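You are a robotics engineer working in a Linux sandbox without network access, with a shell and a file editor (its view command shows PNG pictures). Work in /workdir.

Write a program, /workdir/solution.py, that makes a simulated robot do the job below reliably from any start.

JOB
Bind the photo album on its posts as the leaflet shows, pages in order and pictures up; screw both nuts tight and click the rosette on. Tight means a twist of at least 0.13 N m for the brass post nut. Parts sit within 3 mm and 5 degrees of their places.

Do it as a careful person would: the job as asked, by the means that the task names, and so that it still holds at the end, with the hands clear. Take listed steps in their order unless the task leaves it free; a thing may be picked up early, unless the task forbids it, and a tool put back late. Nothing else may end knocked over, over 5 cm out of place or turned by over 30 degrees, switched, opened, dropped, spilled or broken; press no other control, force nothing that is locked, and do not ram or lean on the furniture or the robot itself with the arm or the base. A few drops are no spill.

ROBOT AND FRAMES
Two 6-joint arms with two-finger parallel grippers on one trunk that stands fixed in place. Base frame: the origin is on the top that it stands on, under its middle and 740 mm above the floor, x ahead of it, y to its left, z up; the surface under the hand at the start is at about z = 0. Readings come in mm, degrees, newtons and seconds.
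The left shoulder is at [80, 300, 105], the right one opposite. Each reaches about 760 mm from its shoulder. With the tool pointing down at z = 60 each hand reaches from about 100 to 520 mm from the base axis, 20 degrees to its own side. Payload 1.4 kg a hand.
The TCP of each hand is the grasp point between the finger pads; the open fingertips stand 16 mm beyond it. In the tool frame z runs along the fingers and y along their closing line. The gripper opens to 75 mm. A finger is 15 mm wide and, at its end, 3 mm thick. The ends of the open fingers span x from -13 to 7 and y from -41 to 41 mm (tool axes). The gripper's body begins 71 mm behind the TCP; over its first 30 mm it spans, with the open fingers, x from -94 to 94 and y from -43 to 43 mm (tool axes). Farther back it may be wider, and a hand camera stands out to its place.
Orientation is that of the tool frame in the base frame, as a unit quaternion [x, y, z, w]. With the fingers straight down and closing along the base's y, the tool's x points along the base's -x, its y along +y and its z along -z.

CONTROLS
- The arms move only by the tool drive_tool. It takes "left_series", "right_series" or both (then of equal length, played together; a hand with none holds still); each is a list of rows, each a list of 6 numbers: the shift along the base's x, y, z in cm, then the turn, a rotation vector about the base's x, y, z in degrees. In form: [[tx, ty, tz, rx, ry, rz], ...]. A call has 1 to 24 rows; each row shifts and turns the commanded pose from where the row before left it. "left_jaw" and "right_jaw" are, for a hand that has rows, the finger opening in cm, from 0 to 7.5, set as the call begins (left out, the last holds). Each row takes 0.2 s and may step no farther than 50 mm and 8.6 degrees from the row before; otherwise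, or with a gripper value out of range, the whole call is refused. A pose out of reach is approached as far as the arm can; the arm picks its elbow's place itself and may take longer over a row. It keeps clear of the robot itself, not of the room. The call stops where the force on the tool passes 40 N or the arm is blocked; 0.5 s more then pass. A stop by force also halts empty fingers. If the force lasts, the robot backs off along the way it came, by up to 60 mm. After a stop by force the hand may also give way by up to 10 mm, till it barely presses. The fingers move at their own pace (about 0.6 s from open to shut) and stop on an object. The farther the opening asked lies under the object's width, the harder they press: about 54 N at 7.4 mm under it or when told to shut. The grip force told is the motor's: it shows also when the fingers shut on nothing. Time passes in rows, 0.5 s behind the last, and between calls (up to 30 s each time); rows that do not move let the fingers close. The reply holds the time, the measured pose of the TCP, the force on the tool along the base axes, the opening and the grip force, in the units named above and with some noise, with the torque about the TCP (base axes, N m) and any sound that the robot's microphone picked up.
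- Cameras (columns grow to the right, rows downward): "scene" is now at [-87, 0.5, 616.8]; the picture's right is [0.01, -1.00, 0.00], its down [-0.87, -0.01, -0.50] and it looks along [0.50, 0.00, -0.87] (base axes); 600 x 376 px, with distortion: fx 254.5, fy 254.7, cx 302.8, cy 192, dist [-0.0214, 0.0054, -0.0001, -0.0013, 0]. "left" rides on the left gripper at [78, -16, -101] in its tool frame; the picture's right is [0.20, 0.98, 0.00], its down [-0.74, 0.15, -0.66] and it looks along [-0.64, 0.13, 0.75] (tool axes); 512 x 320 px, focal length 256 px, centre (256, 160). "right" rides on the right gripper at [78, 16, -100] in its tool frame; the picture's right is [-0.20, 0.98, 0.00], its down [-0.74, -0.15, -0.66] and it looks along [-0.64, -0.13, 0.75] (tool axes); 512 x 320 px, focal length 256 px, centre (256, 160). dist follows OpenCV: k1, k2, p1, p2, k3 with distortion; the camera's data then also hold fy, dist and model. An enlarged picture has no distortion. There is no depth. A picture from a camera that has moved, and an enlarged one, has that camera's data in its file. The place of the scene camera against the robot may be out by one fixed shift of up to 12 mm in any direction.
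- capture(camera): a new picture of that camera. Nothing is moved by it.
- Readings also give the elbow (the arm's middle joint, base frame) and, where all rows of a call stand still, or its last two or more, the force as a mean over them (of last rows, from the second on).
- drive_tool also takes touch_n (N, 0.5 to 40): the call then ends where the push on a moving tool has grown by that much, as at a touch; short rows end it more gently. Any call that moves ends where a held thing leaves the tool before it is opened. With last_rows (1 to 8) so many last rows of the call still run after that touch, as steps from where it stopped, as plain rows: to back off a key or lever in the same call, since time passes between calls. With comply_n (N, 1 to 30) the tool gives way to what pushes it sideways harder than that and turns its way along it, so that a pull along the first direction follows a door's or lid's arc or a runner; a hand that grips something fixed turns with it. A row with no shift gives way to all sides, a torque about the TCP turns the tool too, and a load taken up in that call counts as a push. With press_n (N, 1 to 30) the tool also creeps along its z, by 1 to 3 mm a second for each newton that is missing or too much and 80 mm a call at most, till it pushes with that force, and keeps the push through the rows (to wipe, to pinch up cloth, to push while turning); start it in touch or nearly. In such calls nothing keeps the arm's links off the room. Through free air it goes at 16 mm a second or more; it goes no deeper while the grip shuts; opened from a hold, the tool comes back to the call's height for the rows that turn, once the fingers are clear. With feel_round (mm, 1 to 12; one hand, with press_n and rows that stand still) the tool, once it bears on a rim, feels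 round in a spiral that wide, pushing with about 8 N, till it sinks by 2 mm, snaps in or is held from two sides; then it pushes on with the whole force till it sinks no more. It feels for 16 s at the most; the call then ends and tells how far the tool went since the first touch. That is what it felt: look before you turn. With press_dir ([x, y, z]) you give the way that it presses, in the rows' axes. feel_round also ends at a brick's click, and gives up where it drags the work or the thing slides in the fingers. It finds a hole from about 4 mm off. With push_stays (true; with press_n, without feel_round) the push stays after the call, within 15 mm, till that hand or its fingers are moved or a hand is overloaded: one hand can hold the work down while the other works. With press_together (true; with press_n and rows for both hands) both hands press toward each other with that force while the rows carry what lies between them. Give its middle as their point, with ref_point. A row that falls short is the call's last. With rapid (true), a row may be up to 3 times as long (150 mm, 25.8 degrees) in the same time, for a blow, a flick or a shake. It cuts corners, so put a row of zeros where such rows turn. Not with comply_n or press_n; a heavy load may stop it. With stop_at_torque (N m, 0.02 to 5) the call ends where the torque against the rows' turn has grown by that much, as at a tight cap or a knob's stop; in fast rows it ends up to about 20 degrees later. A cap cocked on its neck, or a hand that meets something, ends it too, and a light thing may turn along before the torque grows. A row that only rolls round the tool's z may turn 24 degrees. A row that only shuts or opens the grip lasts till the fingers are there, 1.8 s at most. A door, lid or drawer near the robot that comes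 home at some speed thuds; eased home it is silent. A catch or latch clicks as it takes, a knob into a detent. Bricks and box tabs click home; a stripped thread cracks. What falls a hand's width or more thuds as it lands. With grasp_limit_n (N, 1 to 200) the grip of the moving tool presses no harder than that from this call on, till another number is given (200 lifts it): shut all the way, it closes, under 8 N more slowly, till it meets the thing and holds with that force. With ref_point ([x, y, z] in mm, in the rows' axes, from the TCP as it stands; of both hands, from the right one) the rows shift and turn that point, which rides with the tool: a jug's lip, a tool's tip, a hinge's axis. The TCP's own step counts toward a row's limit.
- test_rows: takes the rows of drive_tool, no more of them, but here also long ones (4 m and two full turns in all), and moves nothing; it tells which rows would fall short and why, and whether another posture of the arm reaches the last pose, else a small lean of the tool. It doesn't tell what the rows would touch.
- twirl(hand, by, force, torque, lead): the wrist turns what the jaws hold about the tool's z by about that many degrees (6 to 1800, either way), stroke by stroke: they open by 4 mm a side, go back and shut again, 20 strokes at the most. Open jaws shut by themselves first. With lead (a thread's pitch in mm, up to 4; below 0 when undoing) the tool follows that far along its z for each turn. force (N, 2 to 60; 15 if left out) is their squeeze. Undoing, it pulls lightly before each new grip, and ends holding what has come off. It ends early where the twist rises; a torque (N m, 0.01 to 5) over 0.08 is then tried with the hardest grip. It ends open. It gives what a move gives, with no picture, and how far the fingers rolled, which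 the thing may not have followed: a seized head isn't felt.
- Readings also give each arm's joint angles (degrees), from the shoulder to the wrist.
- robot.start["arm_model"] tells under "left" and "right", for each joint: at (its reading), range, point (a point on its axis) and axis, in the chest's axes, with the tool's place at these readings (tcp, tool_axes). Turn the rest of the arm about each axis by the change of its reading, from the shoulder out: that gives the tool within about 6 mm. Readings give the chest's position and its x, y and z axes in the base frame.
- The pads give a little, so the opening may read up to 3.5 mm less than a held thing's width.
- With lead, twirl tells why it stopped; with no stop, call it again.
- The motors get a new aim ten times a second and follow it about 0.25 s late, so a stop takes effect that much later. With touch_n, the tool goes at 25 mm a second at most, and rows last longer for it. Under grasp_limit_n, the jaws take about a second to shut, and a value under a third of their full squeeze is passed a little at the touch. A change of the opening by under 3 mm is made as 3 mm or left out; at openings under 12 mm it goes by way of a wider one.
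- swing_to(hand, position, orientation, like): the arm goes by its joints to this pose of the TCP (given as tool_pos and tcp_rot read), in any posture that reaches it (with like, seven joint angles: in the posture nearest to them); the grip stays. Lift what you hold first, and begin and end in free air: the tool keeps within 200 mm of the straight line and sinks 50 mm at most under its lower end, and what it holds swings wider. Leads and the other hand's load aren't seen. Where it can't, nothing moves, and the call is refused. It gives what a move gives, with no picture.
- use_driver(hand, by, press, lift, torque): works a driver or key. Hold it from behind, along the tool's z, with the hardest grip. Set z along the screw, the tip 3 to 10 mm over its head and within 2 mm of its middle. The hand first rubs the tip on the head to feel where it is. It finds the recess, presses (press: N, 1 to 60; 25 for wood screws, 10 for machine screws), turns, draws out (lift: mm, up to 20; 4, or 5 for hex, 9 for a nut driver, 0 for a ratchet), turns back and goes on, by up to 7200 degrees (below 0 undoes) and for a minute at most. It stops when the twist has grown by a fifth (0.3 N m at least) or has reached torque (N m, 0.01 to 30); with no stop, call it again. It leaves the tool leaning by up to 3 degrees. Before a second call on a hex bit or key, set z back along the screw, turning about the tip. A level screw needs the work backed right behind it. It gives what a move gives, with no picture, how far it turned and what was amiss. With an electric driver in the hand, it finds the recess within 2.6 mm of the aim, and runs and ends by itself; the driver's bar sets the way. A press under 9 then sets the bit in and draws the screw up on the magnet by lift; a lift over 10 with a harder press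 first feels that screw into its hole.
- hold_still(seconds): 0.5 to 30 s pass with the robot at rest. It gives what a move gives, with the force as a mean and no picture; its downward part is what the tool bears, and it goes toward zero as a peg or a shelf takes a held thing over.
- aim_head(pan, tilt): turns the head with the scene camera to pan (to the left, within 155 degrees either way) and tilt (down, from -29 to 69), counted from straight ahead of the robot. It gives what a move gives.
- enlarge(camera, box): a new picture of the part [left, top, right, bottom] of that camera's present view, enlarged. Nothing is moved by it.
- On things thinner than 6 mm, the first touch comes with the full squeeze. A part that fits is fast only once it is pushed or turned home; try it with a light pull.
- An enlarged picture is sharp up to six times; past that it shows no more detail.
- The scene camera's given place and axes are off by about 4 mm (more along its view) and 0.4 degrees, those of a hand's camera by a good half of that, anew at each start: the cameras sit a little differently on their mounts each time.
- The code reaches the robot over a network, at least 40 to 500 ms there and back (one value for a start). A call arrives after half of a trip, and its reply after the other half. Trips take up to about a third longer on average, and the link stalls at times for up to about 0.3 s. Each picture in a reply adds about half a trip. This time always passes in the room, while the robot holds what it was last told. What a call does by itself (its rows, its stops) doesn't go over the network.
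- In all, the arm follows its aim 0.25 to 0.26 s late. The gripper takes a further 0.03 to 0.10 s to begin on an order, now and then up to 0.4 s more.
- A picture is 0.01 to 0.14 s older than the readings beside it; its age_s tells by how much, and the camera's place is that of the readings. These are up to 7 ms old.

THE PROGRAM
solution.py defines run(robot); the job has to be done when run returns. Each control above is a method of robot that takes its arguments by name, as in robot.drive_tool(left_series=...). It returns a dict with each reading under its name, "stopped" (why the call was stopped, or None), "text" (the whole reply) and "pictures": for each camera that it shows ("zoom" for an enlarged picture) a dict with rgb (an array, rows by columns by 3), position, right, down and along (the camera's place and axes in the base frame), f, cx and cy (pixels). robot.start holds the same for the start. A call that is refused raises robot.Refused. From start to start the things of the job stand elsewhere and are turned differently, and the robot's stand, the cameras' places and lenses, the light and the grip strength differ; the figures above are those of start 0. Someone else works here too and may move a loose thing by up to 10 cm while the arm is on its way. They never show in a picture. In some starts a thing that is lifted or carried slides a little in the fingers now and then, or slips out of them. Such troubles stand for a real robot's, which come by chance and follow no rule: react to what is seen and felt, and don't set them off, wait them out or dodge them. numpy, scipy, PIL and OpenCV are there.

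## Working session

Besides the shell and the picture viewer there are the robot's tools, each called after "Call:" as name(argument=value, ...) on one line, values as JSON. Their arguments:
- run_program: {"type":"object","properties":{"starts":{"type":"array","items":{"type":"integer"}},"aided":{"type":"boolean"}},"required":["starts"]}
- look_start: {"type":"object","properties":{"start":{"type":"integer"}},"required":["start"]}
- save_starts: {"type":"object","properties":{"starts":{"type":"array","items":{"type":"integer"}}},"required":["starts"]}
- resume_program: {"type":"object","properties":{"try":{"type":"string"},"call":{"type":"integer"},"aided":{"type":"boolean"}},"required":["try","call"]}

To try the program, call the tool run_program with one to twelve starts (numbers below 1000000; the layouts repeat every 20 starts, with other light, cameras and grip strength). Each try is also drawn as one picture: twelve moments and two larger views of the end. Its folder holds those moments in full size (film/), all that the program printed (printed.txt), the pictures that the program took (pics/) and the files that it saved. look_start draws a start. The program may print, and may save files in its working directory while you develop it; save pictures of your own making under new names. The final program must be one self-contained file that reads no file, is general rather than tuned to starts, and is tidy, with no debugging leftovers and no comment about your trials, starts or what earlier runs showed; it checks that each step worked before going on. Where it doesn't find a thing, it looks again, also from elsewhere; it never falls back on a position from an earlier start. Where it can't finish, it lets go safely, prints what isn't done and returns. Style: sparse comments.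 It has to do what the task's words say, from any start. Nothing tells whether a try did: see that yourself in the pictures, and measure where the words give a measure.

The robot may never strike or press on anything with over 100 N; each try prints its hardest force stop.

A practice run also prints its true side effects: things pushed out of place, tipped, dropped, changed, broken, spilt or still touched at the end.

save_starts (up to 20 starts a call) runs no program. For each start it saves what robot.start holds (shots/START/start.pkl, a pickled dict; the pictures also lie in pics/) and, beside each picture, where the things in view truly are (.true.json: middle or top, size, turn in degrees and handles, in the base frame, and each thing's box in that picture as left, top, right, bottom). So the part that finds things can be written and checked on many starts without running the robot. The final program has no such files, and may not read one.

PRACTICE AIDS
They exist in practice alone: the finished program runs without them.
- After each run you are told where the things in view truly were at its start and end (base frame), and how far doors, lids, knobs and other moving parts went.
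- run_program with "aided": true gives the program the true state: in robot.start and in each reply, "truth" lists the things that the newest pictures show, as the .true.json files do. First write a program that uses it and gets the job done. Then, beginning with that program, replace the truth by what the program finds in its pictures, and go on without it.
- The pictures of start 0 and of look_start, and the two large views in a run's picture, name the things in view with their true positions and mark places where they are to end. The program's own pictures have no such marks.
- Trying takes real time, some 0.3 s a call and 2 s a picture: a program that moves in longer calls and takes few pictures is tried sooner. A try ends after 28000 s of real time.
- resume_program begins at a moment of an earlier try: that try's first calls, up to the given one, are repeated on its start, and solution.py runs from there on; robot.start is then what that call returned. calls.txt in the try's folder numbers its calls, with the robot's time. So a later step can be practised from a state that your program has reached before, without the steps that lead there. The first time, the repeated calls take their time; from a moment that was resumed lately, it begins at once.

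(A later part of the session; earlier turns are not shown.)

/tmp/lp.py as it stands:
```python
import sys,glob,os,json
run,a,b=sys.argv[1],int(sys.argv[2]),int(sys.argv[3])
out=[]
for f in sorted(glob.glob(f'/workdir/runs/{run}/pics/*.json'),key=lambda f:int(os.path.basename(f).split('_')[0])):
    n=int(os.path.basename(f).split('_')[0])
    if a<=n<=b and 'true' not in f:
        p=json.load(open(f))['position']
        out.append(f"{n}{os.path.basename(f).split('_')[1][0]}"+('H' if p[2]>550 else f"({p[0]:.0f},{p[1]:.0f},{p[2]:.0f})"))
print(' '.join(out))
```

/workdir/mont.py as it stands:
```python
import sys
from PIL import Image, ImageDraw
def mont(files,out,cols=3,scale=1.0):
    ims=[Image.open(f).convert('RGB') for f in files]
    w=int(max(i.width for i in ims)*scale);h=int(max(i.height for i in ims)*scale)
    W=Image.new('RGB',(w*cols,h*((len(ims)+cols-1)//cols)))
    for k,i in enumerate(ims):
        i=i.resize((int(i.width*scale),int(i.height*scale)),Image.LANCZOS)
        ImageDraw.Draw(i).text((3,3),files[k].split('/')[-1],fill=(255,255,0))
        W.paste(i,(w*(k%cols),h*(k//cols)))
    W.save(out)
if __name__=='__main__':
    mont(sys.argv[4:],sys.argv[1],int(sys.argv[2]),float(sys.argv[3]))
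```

Call:
run_program(starts=[260,261,262,264,265,267,270,271,272,274,277,278])

```text
start 260: the program ran to its end; ended at 1382 s after 1013 calls; force stops 0; side effects: none; picture: runs/070_start260/film.png
truly, at the start (base frame, mm): blue album page middle [341.0, 282.0, 23.0], turned -90.0 degrees; brown spacer strip middle [255.0, -108.0, 21.0], turned -90.0 degrees; yellow album page middle [515.0, -108.0, 23.0], turned -90.0 degrees; brown spacer strip middle [305.0, -108.0, 21.0], turned -90.0 degrees; pink album page middle [515.0, 282.0, 23.0], turned -90.0 degrees; brown spacer strip middle [355.0, -108.0, 21.0], turned -90.0 degrees; green album page middle [254.0, 282.0, 23.0], turned -90.0 degrees; brown spacer strip middle [455.0, 87.0, 21.0], turned -90.0 degrees; orange album page middle [428.0, -108.0, 23.0], turned -90.0 degrees; brown spacer strip middle [505.0, 87.0, 21.0], turned -90.0 degrees; teal front cover middle [428.0, 282.0, 24.0], turned -90.0 degrees; brass post nut middle [187.0, 244.0, 10.0], turned -90.0 degrees; brass post nut middle [143.0, 143.0, 7.0], turned 139.0 degrees; red rosette stud middle [239.0, 66.0, 15.0], turned -153.0 degrees; letter e block middle [418.0, -282.0, 21.0], turned -93.0 degrees; heart block middle [344.0, -282.0, 21.0], turned -89.0 degrees
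truly, at the end (base frame, mm): blue album page middle [350.0, 88.0, 17.0], turned -90.0 degrees; yellow album page middle [350.0, 88.0, 24.0], turned -90.0 degrees; pink album page middle [350.0, 88.0, 31.0], turned -90.0 degrees; green album page middle [350.0, 88.0, 38.0], turned -90.0 degrees; brown spacer strip middle [370.0, 88.0, 40.0], turned -90.0 degrees; orange album page middle [350.0, 88.0, 45.0], turned -90.0 degrees; brown spacer strip middle [370.0, 88.0, 47.0], turned -90.0 degrees; teal front cover middle [349.0, 88.0, 54.0], turned -90.0 degrees; brass post nut middle [370.0, 138.0, 61.0], turned -169.0 degrees; brass post nut middle [369.0, 38.0, 61.0], turned 26.0 degrees; red rosette stud middle [341.0, 88.0, 60.0], turned 44.0 degrees; letter o block middle [270.0, -357.0, 21.0], turned -96.0 degrees; red ribbon spool middle [254.0, 439.0, 32.0], turned 0.0 degrees; letter t block middle [344.0, -357.0, 21.0], turned -87.0 degrees; letter k block middle [270.0, -282.0, 21.0], turned -85.0 degrees; pink ribbon spool middle [254.0, 495.0, 32.0], turned 0.0 degrees
The album is bound.

start 261: the program ran to its end; ended at 1204 s after 987 calls; force stops 0; side effects: none; picture: runs/070_start261/film.png
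truly, at the start (base frame, mm): blue album page middle [341.0, 282.0, 23.0], turned -90.0 degrees; brown spacer strip middle [255.0, -108.0, 21.0], turned -90.0 degrees; yellow album page middle [515.0, -108.0, 23.0], turned -90.0 degrees; brown spacer strip middle [305.0, -108.0, 21.0], turned -90.0 degrees; pink album page middle [515.0, 282.0, 23.0], turned -90.0 degrees; brown spacer strip middle [355.0, -108.0, 21.0], turned -90.0 degrees; green album page middle [254.0, 282.0, 23.0], turned -90.0 degrees; brown spacer strip middle [455.0, 87.0, 21.0], turned -90.0 degrees; orange album page middle [428.0, -108.0, 23.0], turned -90.0 degrees; brown spacer strip middle [505.0, 87.0, 21.0], turned -90.0 degrees; teal front cover middle [428.0, 282.0, 24.0], turned -90.0 degrees; brass post nut middle [417.0, 146.0, 16.0], turned 123.0 degrees; brass post nut middle [406.0, 42.0, 16.0], turned -19.0 degrees; red rosette stud middle [162.0, -58.0, 6.0], turned -163.0 degrees; letter e block middle [418.0, -282.0, 21.0], turned -93.0 degrees; heart block middle [344.0, -282.0, 21.0], turned -89.0 degrees
truly, at the end (base frame, mm): blue album page middle [350.0, 87.0, 17.0], turned -90.0 degrees; yellow album page middle [350.0, 88.0, 24.0], turned -91.0 degrees; pink album page middle [350.0, 88.0, 31.0], turned -90.0 degrees; green album page middle [350.0, 88.0, 38.0], turned -91.0 degrees; brown spacer strip middle [370.0, 87.0, 40.0], turned -91.0 degrees; orange album page middle [350.0, 88.0, 45.0], turned -91.0 degrees; brown spacer strip middle [370.0, 87.0, 47.0], turned -91.0 degrees; teal front cover middle [350.0, 88.0, 54.0], turned -90.0 degrees; brass post nut middle [371.0, 138.0, 61.0], turned -124.0 degrees; brass post nut middle [370.0,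 38.0, 61.0], turned 178.0 degrees; red rosette stud middle [342.0, 88.0, 60.0], turned 73.0 degrees; letter o block middle [270.0, -357.0, 21.0], turned -96.0 degrees; red ribbon spool middle [254.0, 439.0, 32.0], turned 0.0 degrees; letter t block middle [344.0, -357.0, 21.0], turned -87.0 degrees; letter k block middle [270.0, -282.0, 21.0], turned -85.0 degrees; pink ribbon spool middle [254.0, 495.0, 32.0], turned 0.0 degrees
The album is bound.

start 262: the program ran to its end; ended at 1480 s after 916 calls; force stops 0; side effects: none; picture: runs/070_start262/film.png
truly, at the start (base frame, mm): blue album page middle [341.0, 282.0, 23.0], turned -90.0 degrees; brown spacer strip middle [255.0, -108.0, 21.0], turned -90.0 degrees; yellow album page middle [515.0, -108.0, 23.0], turned -90.0 degrees; brown spacer strip middle [305.0, -108.0, 21.0], turned -90.0 degrees; pink album page middle [515.0, 282.0, 23.0], turned -90.0 degrees; brown spacer strip middle [355.0, -108.0, 21.0], turned -90.0 degrees; green album page middle [254.0, 282.0, 23.0], turned -90.0 degrees; brown spacer strip middle [455.0, 87.0, 21.0], turned -90.0 degrees; orange album page middle [428.0, -108.0, 23.0], turned -90.0 degrees; brown spacer strip middle [505.0, 87.0, 21.0], turned -90.0 degrees; teal front cover middle [428.0, 282.0, 24.0], turned -90.0 degrees; brass post nut middle [136.0, 124.0, 7.0], turned -26.0 degrees; brass post nut middle [273.0, 5.0, 16.0], turned 86.0 degrees; red rosette stud middle [217.0, 64.0, 15.0], turned 91.0 degrees; letter e block middle [418.0, -282.0, 21.0], turned -93.0 degrees; heart block middle [344.0, -282.0, 21.0], turned -89.0 degrees
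truly, at the end (base frame, mm): blue album page middle [350.0, 87.0, 17.0], turned -91.0 degrees; yellow album page middle [350.0, 89.0, 24.0], turned -91.0 degrees; pink album page middle [350.0, 88.0, 31.0], turned -91.0 degrees; green album page middle [350.0, 88.0, 38.0], turned -90.0 degrees; brown spacer strip middle [370.0, 88.0, 40.0], turned -90.0 degrees; orange album page middle [350.0, 88.0, 45.0], turned -91.0 degrees; brown spacer strip middle [370.0, 88.0, 47.0], turned -91.0 degrees; teal front cover middle [350.0, 89.0, 54.0], turned -91.0 degrees; brass post nut middle [370.0, 38.0, 61.0], turned -126.0 degrees; brass post nut middle [370.0, 138.0, 61.0], turned 76.0 degrees; red rosette stud middle [342.0, 89.0, 60.0], turned 137.0 degrees; letter o block middle [270.0, -357.0, 21.0], turned -96.0 degrees; red ribbon spool middle [254.0, 439.0, 32.0], turned 0.0 degrees; letter t block middle [344.0, -357.0, 21.0], turned -87.0 degrees; letter k block middle [270.0, -282.0, 21.0], turned -85.0 degrees; pink ribbon spool middle [254.0, 495.0, 32.0], turned 0.0 degrees
The album is bound.

start 264: the program ran to its end; ended at 1345 s after 1068 calls; force stops 0; side effects: none; picture: runs/070_start264/film.png
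truly, at the start (base frame, mm): blue album page middle [341.0, 282.0, 23.0], turned -90.0 degrees; brown spacer strip middle [255.0, -108.0, 21.0], turned -90.0 degrees; yellow album page middle [515.0, -108.0, 23.0], turned -90.0 degrees; brown spacer strip middle [305.0, -108.0, 21.0], turned -90.0 degrees; pink album page middle [515.0, 282.0, 23.0], turned -90.0 degrees; brown spacer strip middle [355.0, -108.0, 21.0], turned -90.0 degrees; green album page middle [254.0, 282.0, 23.0], turned -90.0 degrees; brown spacer strip middle [455.0, 87.0, 21.0], turned -90.0 degrees; orange album page middle [428.0, -108.0, 23.0], turned -90.0 degrees; brown spacer strip middle [505.0, 87.0, 21.0], turned -90.0 degrees; teal front cover middle [428.0, 282.0, 24.0], turned -90.0 degrees; brass post nut middle [139.0, -68.0, 7.0], turned -41.0 degrees; brass post nut middle [202.0, -13.0, 16.0], turned 118.0 degrees; red rosette stud middle [195.0, 83.0, 13.0], turned 104.0 degrees; letter e block middle [418.0, -282.0, 21.0], turned -93.0 degrees; heart block middle [344.0, -282.0, 21.0], turned -89.0 degrees
truly, at the end (base frame, mm): blue album page middle [351.0, 87.0, 17.0], turned -90.0 degrees; yellow album page middle [351.0, 88.0, 24.0], turned -90.0 degrees; pink album page middle [350.0, 88.0, 31.0], turned -90.0 degrees; green album page middle [350.0, 88.0, 38.0], turned -90.0 degrees; brown spacer strip middle [370.0, 88.0, 40.0], turned -90.0 degrees; orange album page middle [350.0, 87.0, 45.0], turned -90.0 degrees; brown spacer strip middle [371.0, 88.0, 47.0], turned -90.0 degrees; teal front cover middle [351.0, 88.0, 54.0], turned -90.0 degrees; brass post nut middle [370.0, 37.0, 61.0], turned -13.0 degrees; brass post nut middle [370.0, 137.0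, 61.0], turned 169.0 degrees; red rosette stud middle [343.0, 88.0, 60.0], turned -164.0 degrees; letter o block middle [270.0, -357.0, 21.0], turned -96.0 degrees; red ribbon spool middle [254.0, 439.0, 32.0], turned 0.0 degrees; letter t block middle [344.0, -357.0, 21.0], turned -87.0 degrees; letter k block middle [270.0, -282.0, 21.0], turned -85.0 degrees; yellow ribbon spool middle [171.0, 439.0, 32.0], turned 0.0 degrees
Trouble with the spacer part: the spacer part is not seen in the fingers.
The album is bound.

start 265: the program ran to its end; ended at 1363 s after 868 calls; force stops 0; side effects: none; picture: runs/070_start265/film.png
truly, at the start (base frame, mm): blue album page middle [341.0, 282.0, 23.0], turned -90.0 degrees; brown spacer strip middle [255.0, -108.0, 21.0], turned -90.0 degrees; yellow album page middle [515.0, -108.0, 23.0], turned -90.0 degrees; brown spacer strip middle [305.0, -108.0, 21.0], turned -90.0 degrees; pink album page middle [515.0, 282.0, 23.0], turned -90.0 degrees; brown spacer strip middle [355.0, -108.0, 21.0], turned -90.0 degrees; green album page middle [254.0, 282.0, 23.0], turned -90.0 degrees; brown spacer strip middle [455.0, 87.0, 21.0], turned -90.0 degrees; orange album page middle [428.0, -108.0, 23.0], turned -90.0 degrees; brown spacer strip middle [505.0, 87.0, 21.0], turned -90.0 degrees; teal front cover middle [428.0, 282.0, 24.0], turned -90.0 degrees; brass post nut middle [123.0, -18.0, 7.0], turned 163.0 degrees; brass post nut middle [147.0, 60.0, 7.0], turned 19.0 degrees; red rosette stud middle [236.0, 22.0, 15.0], turned 78.0 degrees; letter e block middle [418.0, -282.0, 21.0], turned -93.0 degrees; heart block middle [344.0, -282.0, 21.0], turned -89.0 degrees
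truly, at the end (base frame, mm): blue album page middle [350.0, 88.0, 17.0], turned -90.0 degrees; yellow album page middle [350.0, 88.0, 24.0], turned -90.0 degrees; pink album page middle [350.0, 88.0, 31.0], turned -90.0 degrees; green album page middle [350.0, 88.0, 38.0], turned -90.0 degrees; brown spacer strip middle [370.0, 88.0, 40.0], turned -90.0 degrees; orange album page middle [349.0, 89.0, 45.0], turned -90.0 degrees; brown spacer strip middle [370.0, 89.0, 47.0], turned -90.0 degrees; teal front cover middle [350.0, 89.0, 54.0], turned -90.0 degrees; brass post nut middle [370.0, 38.0, 61.0], turned -21.0 degrees; brass post nut middle [370.0, 138.0, 61.0], turned 7.0 degrees; red rosette stud middle [342.0, 89.0, 60.0], turned -72.0 degrees; letter o block middle [270.0, -357.0, 21.0], turned -96.0 degrees; red ribbon spool middle [254.0, 439.0, 32.0], turned 0.0 degrees; letter t block middle [344.0, -357.0, 21.0], turned -87.0 degrees; letter k block middle [270.0, -282.0, 21.0], turned -85.0 degrees; pink ribbon spool middle [254.0, 495.0, 32.0], turned 0.0 degrees
The album is bound.

start 267: the program ran to its end; ended at 1407 s after 914 calls; force stops 0; side effects: none; picture: runs/070_start267/film.png
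truly, at the start (base frame, mm): blue album page middle [341.0, 282.0, 23.0], turned -90.0 degrees; brown spacer strip middle [255.0, -108.0, 21.0], turned -90.0 degrees; yellow album page middle [515.0, -108.0, 23.0], turned -90.0 degrees; brown spacer strip middle [305.0, -108.0, 21.0], turned -90.0 degrees; pink album page middle [515.0, 282.0, 23.0], turned -90.0 degrees; brown spacer strip middle [355.0, -108.0, 21.0], turned -90.0 degrees; green album page middle [254.0, 282.0, 23.0], turned -90.0 degrees; brown spacer strip middle [455.0, 87.0, 21.0], turned -90.0 degrees; orange album page middle [428.0, -108.0, 23.0], turned -90.0 degrees; brown spacer strip middle [505.0, 87.0, 21.0], turned -90.0 degrees; teal front cover middle [428.0, 282.0, 24.0], turned -90.0 degrees; brass post nut middle [233.0, 161.0, 16.0], turned 57.0 degrees; brass post nut middle [102.0, 176.0, 7.0], turned 30.0 degrees; red rosette stud middle [116.0, 55.0, 6.0], turned -49.0 degrees; letter e block middle [418.0, -282.0, 21.0], turned -93.0 degrees; heart block middle [344.0, -282.0, 21.0], turned -89.0 degrees
truly, at the end (base frame, mm): blue album page middle [350.0, 88.0, 17.0], turned -91.0 degrees; yellow album page middle [351.0, 88.0, 24.0], turned -91.0 degrees; pink album page middle [351.0, 88.0, 31.0], turned -91.0 degrees; green album page middle [350.0, 88.0, 38.0], turned -90.0 degrees; brown spacer strip middle [370.0, 88.0, 40.0], turned -90.0 degrees; orange album page middle [350.0, 88.0, 45.0], turned -91.0 degrees; brown spacer strip middle [370.0, 88.0, 47.0], turned -90.0 degrees; teal front cover middle [350.0, 87.0, 54.0], turned -90.0 degrees; brass post nut middle [371.0, 138.0, 61.0], turned -42.0 degrees; brass post nut middle [370.0, 38.0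, 61.0], turned -78.0 degrees; red rosette stud middle [342.0, 87.0, 60.0], turned -162.0 degrees; letter o block middle [270.0, -357.0, 21.0], turned -96.0 degrees; red ribbon spool middle [254.0, 439.0, 32.0], turned 0.0 degrees; letter t block middle [344.0, -357.0, 21.0], turned -87.0 degrees; letter k block middle [270.0, -282.0, 21.0], turned -85.0 degrees; pink ribbon spool middle [254.0, 495.0, 32.0], turned 0.0 degrees
The album is bound.

start 270: the program ran to its end; ended at 980 s after 704 calls; force stops 0; side effects: none; picture: runs/070_start270/film.png
truly, at the start (base frame, mm): blue album page middle [341.0, 482.0, 23.0], turned -90.0 degrees; brown spacer strip middle [255.0, 92.0, 21.0], turned -90.0 degrees; yellow album page middle [515.0, 92.0, 23.0], turned -90.0 degrees; brown spacer strip middle [305.0, 92.0, 21.0], turned -90.0 degrees; pink album page middle [515.0, 482.0, 23.0], turned -90.0 degrees; brown spacer strip middle [355.0, 92.0, 21.0], turned -90.0 degrees; green album page middle [254.0, 482.0, 23.0], turned -90.0 degrees; brown spacer strip middle [455.0, 287.0, 21.0], turned -90.0 degrees; orange album page middle [428.0, 92.0, 23.0], turned -90.0 degrees; brown spacer strip middle [505.0, 287.0, 21.0], turned -90.0 degrees; teal front cover middle [428.0, 482.0, 24.0], turned -90.0 degrees; brass post nut middle [74.0, 446.0, 7.0], turned -21.0 degrees; brass post nut middle [298.0, 345.0, 16.0], turned -178.0 degrees; red rosette stud middle [291.0, 289.0, 15.0], turned 30.0 degrees; iron chase middle [350.0, -317.0, 17.0], turned -90.0 degrees; green project board middle [380.0, -317.0, 9.0], turned -90.0 degrees
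truly, at the end (base frame, mm): blue album page middle [349.0, 288.0, 18.0], turned -90.0 degrees; brown spacer strip middle [370.0, 289.0, 19.0], turned -90.0 degrees; yellow album page middle [349.0, 288.0, 24.0], turned -90.0 degrees; brown spacer strip middle [369.0, 287.0, 26.0], turned -90.0 degrees; pink album page middle [349.0, 288.0, 31.0], turned -90.0 degrees; brown spacer strip middle [370.0, 289.0, 33.0], turned -90.0 degrees; green album page middle [350.0, 289.0, 38.0], turned -91.0 degrees; brown spacer strip middle [369.0, 289.0, 40.0], turned -91.0 degrees; orange album page middle [394.0, 93.0, 21.0], turned -90.0 degrees; brown spacer strip middle [505.0, 287.0, 21.0], turned -90.0 degrees; teal front cover middle [428.0, 482.0, 24.0], turned -90.0 degrees; brass post nut middle [298.0, 345.0, 16.0], turned -178.0 degrees; red rosette stud middle [291.0, 289.0, 15.0], turned 30.0 degrees; iron chase middle [350.0, -317.0, 17.0], turned -90.0 degrees; teal back cover middle [350.0, 288.0, 37.0], turned -90.0 degrees; green project board middle [380.0, -317.0, 9.0], turned -90.0 degrees
Trouble with the orange part: the orange part is not seen in the fingers.
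Trouble with the orange part: the orange part is askew in the fingers.
Trouble with the orange part: no orange part is to be seen.
Trouble with the orange part: no orange part is to be seen.
Trouble with the orange part: no orange part is to be seen.
Trouble with the orange part: no orange part is to be seen.
Not done: the orange part, the spacer part, the cover part, the first nut, the second nut, the rosette.

start 271: the program ran to its end; ended at 1258 s after 993 calls; force stops 0; side effects: none; picture: runs/070_start271/film.png
truly, at the start (base frame, mm): blue album page middle [341.0, 282.0, 23.0], turned -90.0 degrees; brown spacer strip middle [255.0, -108.0, 21.0], turned -90.0 degrees; yellow album page middle [515.0, -108.0, 23.0], turned -90.0 degrees; brown spacer strip middle [305.0, -108.0, 21.0], turned -90.0 degrees; pink album page middle [515.0, 282.0, 23.0], turned -90.0 degrees; brown spacer strip middle [355.0, -108.0, 21.0], turned -90.0 degrees; green album page middle [254.0, 282.0, 23.0], turned -90.0 degrees; brown spacer strip middle [455.0, 87.0, 21.0], turned -90.0 degrees; orange album page middle [428.0, -108.0, 23.0], turned -90.0 degrees; brown spacer strip middle [505.0, 87.0, 21.0], turned -90.0 degrees; teal front cover middle [428.0, 282.0, 24.0], turned -90.0 degrees; brass post nut middle [187.0, -126.0, 10.0], turned 91.0 degrees; brass post nut middle [277.0, 97.0, 16.0], turned -40.0 degrees; red rosette stud middle [410.0, 146.0, 15.0], turned -8.0 degrees; letter e block middle [418.0, -282.0, 21.0], turned -93.0 degrees; heart block middle [344.0, -282.0, 21.0], turned -89.0 degrees
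truly, at the end (base frame, mm): blue album page middle [351.0, 88.0, 17.0], turned -91.0 degrees; yellow album page middle [350.0, 88.0, 24.0], turned -90.0 degrees; pink album page middle [350.0, 88.0, 31.0], turned -90.0 degrees; green album page middle [350.0, 88.0, 38.0], turned -90.0 degrees; brown spacer strip middle [370.0, 88.0, 40.0], turned -90.0 degrees; orange album page middle [350.0, 88.0, 45.0], turned -90.0 degrees; brown spacer strip middle [370.0, 88.0, 47.0], turned -90.0 degrees; teal front cover middle [351.0, 89.0, 54.0], turned -91.0 degrees; brass post nut middle [370.0, 38.0, 61.0], turned -126.0 degrees; brass post nut middle [371.0, 138.0, 61.0], turned -52.0 degrees; red rosette stud middle [343.0, 89.0, 60.0], turned -134.0 degrees; letter o block middle [270.0, -357.0, 21.0], turned -96.0 degrees; red ribbon spool middle [254.0, 439.0, 32.0], turned 0.0 degrees; letter t block middle [344.0, -357.0, 21.0], turned -87.0 degrees; letter k block middle [270.0, -282.0, 21.0], turned -85.0 degrees; pink ribbon spool middle [254.0, 495.0, 32.0], turned 0.0 degrees
Trouble with the first nut: the nut part slipped out of the fingers.
The album is bound.

start 272: the program ran to its end; ended at 1353 s after 999 calls; force stops 0; side effects: none; picture: runs/070_start272/film.png
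truly, at the start (base frame, mm): blue album page middle [341.0, 282.0, 23.0], turned -90.0 degrees; brown spacer strip middle [255.0, -108.0, 21.0], turned -90.0 degrees; yellow album page middle [515.0, -108.0, 23.0], turned -90.0 degrees; brown spacer strip middle [305.0, -108.0, 21.0], turned -90.0 degrees; pink album page middle [515.0, 282.0, 23.0], turned -90.0 degrees; brown spacer strip middle [355.0, -108.0, 21.0], turned -90.0 degrees; green album page middle [254.0, 282.0, 23.0], turned -90.0 degrees; brown spacer strip middle [455.0, 87.0, 21.0], turned -90.0 degrees; orange album page middle [428.0, -108.0, 23.0], turned -90.0 degrees; brown spacer strip middle [505.0, 87.0, 21.0], turned -90.0 degrees; teal front cover middle [428.0, 282.0, 24.0], turned -90.0 degrees; brass post nut middle [206.0, -13.0, 16.0], turned 26.0 degrees; brass post nut middle [204.0, -148.0, 16.0], turned -167.0 degrees; red rosette stud middle [192.0, 183.0, 12.0], turned -130.0 degrees; letter e block middle [418.0, -282.0, 21.0], turned -93.0 degrees; heart block middle [344.0, -282.0, 21.0], turned -89.0 degrees
truly, at the end (base frame, mm): blue album page middle [350.0, 87.0, 17.0], turned -91.0 degrees; yellow album page middle [350.0, 88.0, 24.0], turned -91.0 degrees; pink album page middle [351.0, 88.0, 31.0], turned -91.0 degrees; green album page middle [351.0, 88.0, 38.0], turned -91.0 degrees; brown spacer strip middle [370.0, 88.0, 40.0], turned -90.0 degrees; orange album page middle [350.0, 88.0, 45.0], turned -90.0 degrees; brown spacer strip middle [370.0, 88.0, 47.0], turned -90.0 degrees; teal front cover middle [350.0, 88.0, 54.0], turned -90.0 degrees; brass post nut middle [370.0, 38.0, 61.0], turned 173.0 degrees; brass post nut middle [371.0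, 138.0, 61.0], turned -177.0 degrees; red rosette stud middle [342.0, 88.0, 60.0], turned 18.0 degrees; letter o block middle [270.0, -357.0, 21.0], turned -96.0 degrees; red ribbon spool middle [254.0, 439.0, 32.0], turned 0.0 degrees; letter t block middle [344.0, -357.0, 21.0], turned -87.0 degrees; letter k block middle [270.0, -282.0, 21.0], turned -85.0 degrees; pink ribbon spool middle [254.0, 495.0, 32.0], turned 0.0 degrees
The album is bound.

start 274: the program ran to its end; ended at 1225 s after 938 calls; force stops 0; side effects: none; picture: runs/070_start274/film.png
truly, at the start (base frame, mm): blue album page middle [341.0, 332.0, 23.0], turned -90.0 degrees; brown spacer strip middle [255.0, -58.0, 21.0], turned -90.0 degrees; yellow album page middle [515.0, -58.0, 23.0], turned -90.0 degrees; brown spacer strip middle [305.0, -58.0, 21.0], turned -90.0 degrees; pink album page middle [515.0, 332.0, 23.0], turned -90.0 degrees; brown spacer strip middle [355.0, -58.0, 21.0], turned -90.0 degrees; green album page middle [254.0, 332.0, 23.0], turned -90.0 degrees; brown spacer strip middle [455.0, 137.0, 21.0], turned -90.0 degrees; orange album page middle [428.0, -58.0, 23.0], turned -90.0 degrees; brown spacer strip middle [505.0, 137.0, 21.0], turned -90.0 degrees; teal front cover middle [428.0, 332.0, 24.0], turned -90.0 degrees; brass post nut middle [168.0, 292.0, 7.0], turned 41.0 degrees; brass post nut middle [250.0, 234.0, 16.0], turned -1.0 degrees; red rosette stud middle [115.0, 108.0, 6.0], turned 70.0 degrees; letter w block middle [418.0, -307.0, 21.0], turned -91.0 degrees; letter t block middle [344.0, -307.0, 21.0], turned -87.0 degrees
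truly, at the end (base frame, mm): blue album page middle [350.0, 137.0, 17.0], turned -90.0 degrees; brown spacer strip middle [370.0, 137.0, 19.0], turned -90.0 degrees; yellow album page middle [350.0, 137.0, 24.0], turned -90.0 degrees; brown spacer strip middle [370.0, 138.0, 26.0], turned -90.0 degrees; pink album page middle [351.0, 137.0, 31.0], turned -90.0 degrees; brown spacer strip middle [370.0, 137.0, 33.0], turned -90.0 degrees; green album page middle [351.0, 137.0, 38.0], turned -90.0 degrees; brown spacer strip middle [370.0, 138.0, 40.0], turned -90.0 degrees; orange album page middle [350.0, 138.0, 45.0], turned -90.0 degrees; brown spacer strip middle [371.0, 138.0, 47.0], turned -90.0 degrees; teal front cover middle [350.0, 138.0, 54.0], turned -90.0 degrees; brass post nut middle [370.0, 187.0, 61.0], turned -27.0 degrees; brass post nut middle [370.0, 87.0, 61.0], turned -152.0 degrees; red rosette stud middle [343.0, 138.0, 60.0], turned 106.0 degrees; letter o block middle [270.0, -307.0, 21.0], turned -96.0 degrees; letter t block middle [344.0, -307.0, 21.0], turned -87.0 degrees
The album is bound.

start 277: the program ran to its end; ended at 1116 s after 965 calls; force stops 0; side effects: none; picture: runs/070_start277/film.png
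truly, at the start (base frame, mm): blue album page middle [341.0, 282.0, 23.0], turned -90.0 degrees; brown spacer strip middle [255.0, -108.0, 21.0], turned -90.0 degrees; yellow album page middle [515.0, -108.0, 23.0], turned -90.0 degrees; brown spacer strip middle [305.0, -108.0, 21.0], turned -90.0 degrees; pink album page middle [515.0, 282.0, 23.0], turned -90.0 degrees; brown spacer strip middle [355.0, -108.0, 21.0], turned -90.0 degrees; green album page middle [254.0, 282.0, 23.0], turned -90.0 degrees; brown spacer strip middle [455.0, 87.0, 21.0], turned -90.0 degrees; orange album page middle [428.0, -108.0, 23.0], turned -90.0 degrees; brown spacer strip middle [505.0, 87.0, 21.0], turned -90.0 degrees; teal front cover middle [428.0, 282.0, 24.0], turned -90.0 degrees; brass post nut middle [187.0, -99.0, 10.0], turned -88.0 degrees; brass post nut middle [406.0, 128.0, 16.0], turned 126.0 degrees; red rosette stud middle [144.0, 162.0, 6.0], turned 116.0 degrees; letter e block middle [418.0, -282.0, 21.0], turned -93.0 degrees; heart block middle [344.0, -282.0, 21.0], turned -89.0 degrees
truly, at the end (base frame, mm): blue album page middle [351.0, 88.0, 17.0], turned -90.0 degrees; brown spacer strip middle [371.0, 88.0, 19.0], turned -90.0 degrees; yellow album page middle [351.0, 87.0, 24.0], turned -90.0 degrees; pink album page middle [351.0, 88.0, 31.0], turned -90.0 degrees; green album page middle [351.0, 87.0, 38.0], turned -90.0 degrees; brown spacer strip middle [371.0, 88.0, 40.0], turned -90.0 degrees; orange album page middle [351.0, 89.0, 45.0], turned -90.0 degrees; brown spacer strip middle [371.0, 88.0, 47.0], turned -90.0 degrees; teal front cover middle [351.0, 88.0, 54.0], turned -90.0 degrees; brass post nut middle [371.0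, 38.0, 61.0], turned -138.0 degrees; brass post nut middle [371.0, 138.0, 61.0], turned -56.0 degrees; red rosette stud middle [344.0, 88.0, 60.0], turned 44.0 degrees; letter o block middle [270.0, -357.0, 21.0], turned -96.0 degrees; red ribbon spool middle [254.0, 439.0, 32.0], turned 0.0 degrees; letter t block middle [344.0, -357.0, 21.0], turned -87.0 degrees; letter k block middle [270.0, -282.0, 21.0], turned -85.0 degrees
The album is bound.

start 278: the program ran to its end; ended at 1344 s after 1029 calls; force stops 0; side effects: none; picture: runs/070_start278/film.png
truly, at the start (base frame, mm): blue album page middle [341.0, 382.0, 23.0], turned -90.0 degrees; brown spacer strip middle [255.0, -8.0, 21.0], turned -90.0 degrees; yellow album page middle [515.0, -8.0, 23.0], turned -90.0 degrees; brown spacer strip middle [305.0, -8.0, 21.0], turned -90.0 degrees; pink album page middle [515.0, 382.0, 23.0], turned -90.0 degrees; brown spacer strip middle [355.0, -8.0, 21.0], turned -90.0 degrees; green album page middle [254.0, 382.0, 23.0], turned -90.0 degrees; brown spacer strip middle [455.0, 187.0, 21.0], turned -90.0 degrees; orange album page middle [428.0, -8.0, 23.0], turned -90.0 degrees; brown spacer strip middle [505.0, 187.0, 21.0], turned -90.0 degrees; teal front cover middle [428.0, 382.0, 24.0], turned -90.0 degrees; brass post nut middle [150.0, 266.0, 7.0], turned -58.0 degrees; brass post nut middle [156.0, -12.0, 7.0], turned 51.0 degrees; letter w block middle [418.0, -257.0, 21.0], turned -91.0 degrees; letter t block middle [344.0, -257.0, 21.0], turned -87.0 degrees; letter n block middle [492.0, -257.0, 21.0], turned -95.0 degrees
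truly, at the end (base frame, mm): blue album page middle [350.0, 188.0, 17.0], turned -90.0 degrees; yellow album page middle [350.0, 187.0, 24.0], turned -90.0 degrees; pink album page middle [350.0, 187.0, 31.0], turned -90.0 degrees; green album page middle [350.0, 187.0, 38.0], turned -90.0 degrees; brown spacer strip middle [370.0, 187.0, 40.0], turned -90.0 degrees; orange album page middle [350.0, 187.0, 45.0], turned -90.0 degrees; brown spacer strip middle [370.0, 187.0, 47.0], turned -90.0 degrees; teal front cover middle [350.0, 188.0, 54.0], turned -90.0 degrees; brass post nut middle [370.0, 238.0, 61.0], turned 121.0 degrees; brass post nut middle [370.0, 138.0, 61.0], turned 73.0 degrees; red rosette stud middle [342.0, 188.0, 60.0], turned 15.0 degrees; iron chase middle [350.0, -417.0, 17.0], turned -90.0 degrees; letter o block middle [270.0, -257.0, 21.0], turned -96.0 degrees; green project board middle [380.0, -417.0, 9.0], turned -90.0 degrees; letter t block middle [344.0, -257.0, 21.0], turned -87.0 degrees; red ribbon spool middle [254.0, 539.0, 32.0], turned 0.0 degrees
The album is bound.
```

```bash
cd /workdir; python3 /tmp/lp.py 070_start270 430 640 | fold -w 220; cat runs/070_start270/calls.txt | wc -l
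```

```text
431zH 432z(244,-58,229) 434zH 436z(244,-58,229) 438zH 439z(244,-58,229) 441zH 442z(244,-58,229) 447zH 448z(244,-58,229) 451l(272,400,193) 453l(273,400,151) 461l(368,354,198) 462zH 463z(244,-58,229) 465zH 466z(244,-58,229
) 468zH 469z(244,-58,229) 471zH 472z(244,-58,229) 474zH 475z(244,-58,229) 477zH 478z(244,-58,229) 480zH 481z(244,-58,229) 488zH 489z(244,-58,229) 493l(454,364,194) 495l(448,362,153) 505r(242,-59,230) 506l(362,508,201) 50
7zH 508z(242,-59,230) 510zH 511z(242,-59,230) 513zH 514z(242,-59,230) 516zH 517z(242,-59,230) 519zH 520z(242,-59,230) 522zH 523z(242,-59,230) 525zH 526z(242,-59,230) 528zH 529z(242,-59,230) 532zH 533z(242,-59,230) 535zH 
536z(242,-59,230) 538zH 539z(242,-59,230) 541zH 542z(242,-59,230) 544zH 545z(242,-59,230) 547zH 548z(242,-59,230) 553zH 554z(242,-59,230) 559l(409,178,197) 561l(422,169,155) 571r(242,-59,230) 572l(343,509,200) 573zH 574z
(242,-59,230) 576zH 577z(242,-59,230) 579zH 580z(242,-59,230) 582zH 583z(242,-59,230) 586zH 587z(242,-59,230) 589zH 590z(242,-59,230) 592zH 593z(242,-59,230) 595zH 596z(242,-59,230) 598zH 599z(242,-59,230) 601zH 602z(242
,-59,230) 604zH 605z(242,-59,230) 607zH 608z(242,-59,230) 610zH 611z(242,-59,230) 613zH 614z(242,-59,230) 616zH 617z(242,-59,230) 619zH 620z(242,-59,230) 622zH 623z(242,-59,230) 625zH 626z(242,-59,230) 628zH 629z(242,-59
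,230) 632zH 633z(242,-59,230) 635zH 636z(242,-59,230) 638zH 639z(242,-59,230)
704
```

```bash
cd /workdir; python3 /tmp/lp.py 070_start270 640 900 | fold -w 220; P=runs/070_start270/pics; python3 mont.py /tmp/m.png 3 0.85 $P/572_left.png $P/576_zoom.png $P/577_zoom.png $P/592_zoom.png $P/593_zoom.png $P/610_zoom.png $P/611_zoom.png $P/628_zoom.png $P/629_zoom.png
```

```text
641zH 642z(242,-59,230) 644zH 645z(242,-59,230) 647zH 648z(242,-59,230) 650zH 651z(242,-59,230) 653zH 654z(242,-59,230) 664r(243,-59,229) 665l(345,514,200) 684zH 685zH 686zH 687zH 688zH 689zH 693zH 694zH 695zH 696zH 697z
H 698zH 704zH 705zH 706zH 707zH 708zH 709zH 712zH 713zH 714zH 715zH 716zH 717zH 723zH 724zH 725zH 727zH 728zH 729zH 732zH 733zH 734zH 735zH 736zH 737zH 743zH 744zH 745zH 746zH 747zH 748zH 751zH 752zH 753zH 754zH 755zH 75
6zH
```

View /tmp/m.png

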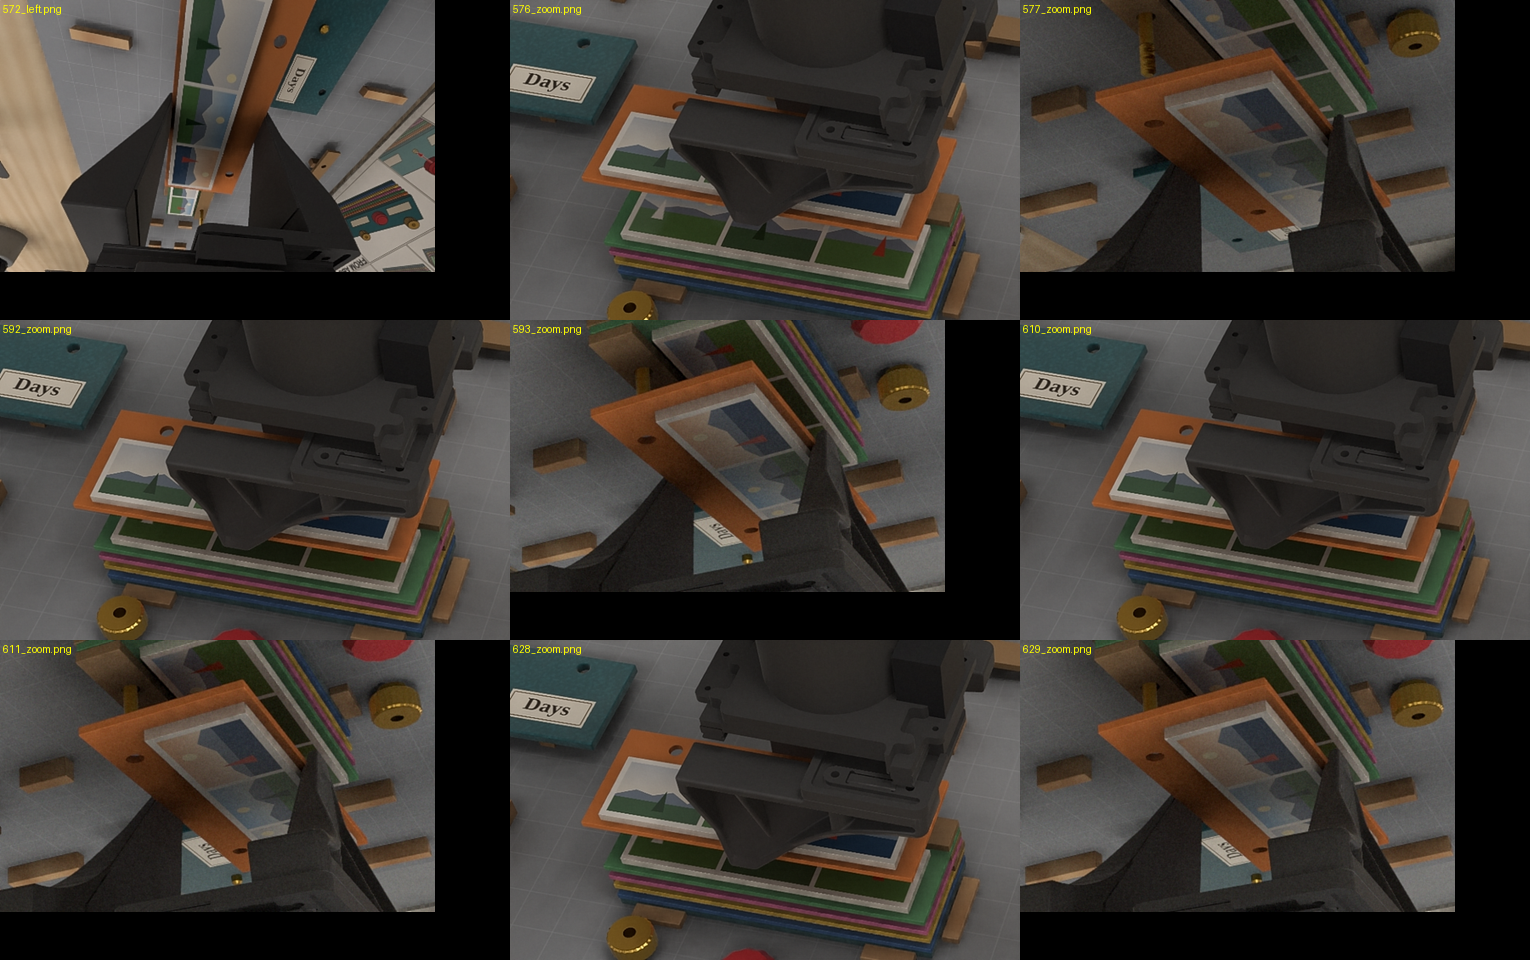

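```bash
cd /workdir; P=runs/070_start270/pics; python3 mont.py /tmp/m.png 3 0.85 $P/641_zoom.png $P/642_zoom.png $P/644_zoom.png $P/645_zoom.png $P/653_zoom.png $P/654_zoom.png $P/665_left.png $P/686_zoom.png $P/687_zoom.png; sed -n '560,660p' runs/070_start270/calls.txt | awk '{printf "%s:%s%s ", $1, $2, substr($4,1,1)}' | fold -w 220
```

```text
560:778.0h 561:778.5e 562:779.1e 563:780.9d 564:781.2e 565:781.9e 566:783.5h 567:783.9e 568:784.5e 569:786.3d 570:786.7e 571:787.3e 572:788.9h 573:789.3e 574:789.9e 575:791.8d 576:792.1e 577:792.7e 578:794.4h 579:794.8e 
580:795.4e 581:797.2d 582:797.6e 583:798.2e 584:799.8h 585:800.2e 586:800.8e 587:802.6d 588:803.0e 589:803.5e 590:805.2h 591:805.6e 592:806.2e 593:809.1d 594:809.5e 595:810.1e 596:811.7h 597:812.1e 598:812.7e 599:814.3h 
600:814.7e 601:815.4e 602:817.0h 603:818.4h 604:819.8h 605:821.6d 606:824.0d 607:826.9d 608:829.1d 609:833.3d 610:834.7h 611:835.1c 612:835.6c 613:837.2h 614:838.6h 615:841.0d 616:843.9d 617:844.3t 618:847.5d 619:849.1d 
620:850.9d 621:852.5d 622:854.0d 623:855.4h 624:857.2d 625:859.1d 626:862.4d 627:865.0d 628:868.0d 629:871.0d 630:871.4e 631:872.0e 632:873.1e 633:874.9e 634:875.5e 635:876.1e 636:880.3d 637:883.3d 638:883.7e 639:884.4e 
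640:885.0e 641:887.3e 642:887.9e 643:888.6e 644:891.4h 645:892.8h 646:894.3d 647:897.2d 648:900.2d 649:900.6e 650:901.2e 651:902.3e 652:904.0e 653:904.6e 654:905.3e 655:909.5d 656:912.5d 657:913.0e 658:913.6e 659:914.2e 
660:915.7e 
```

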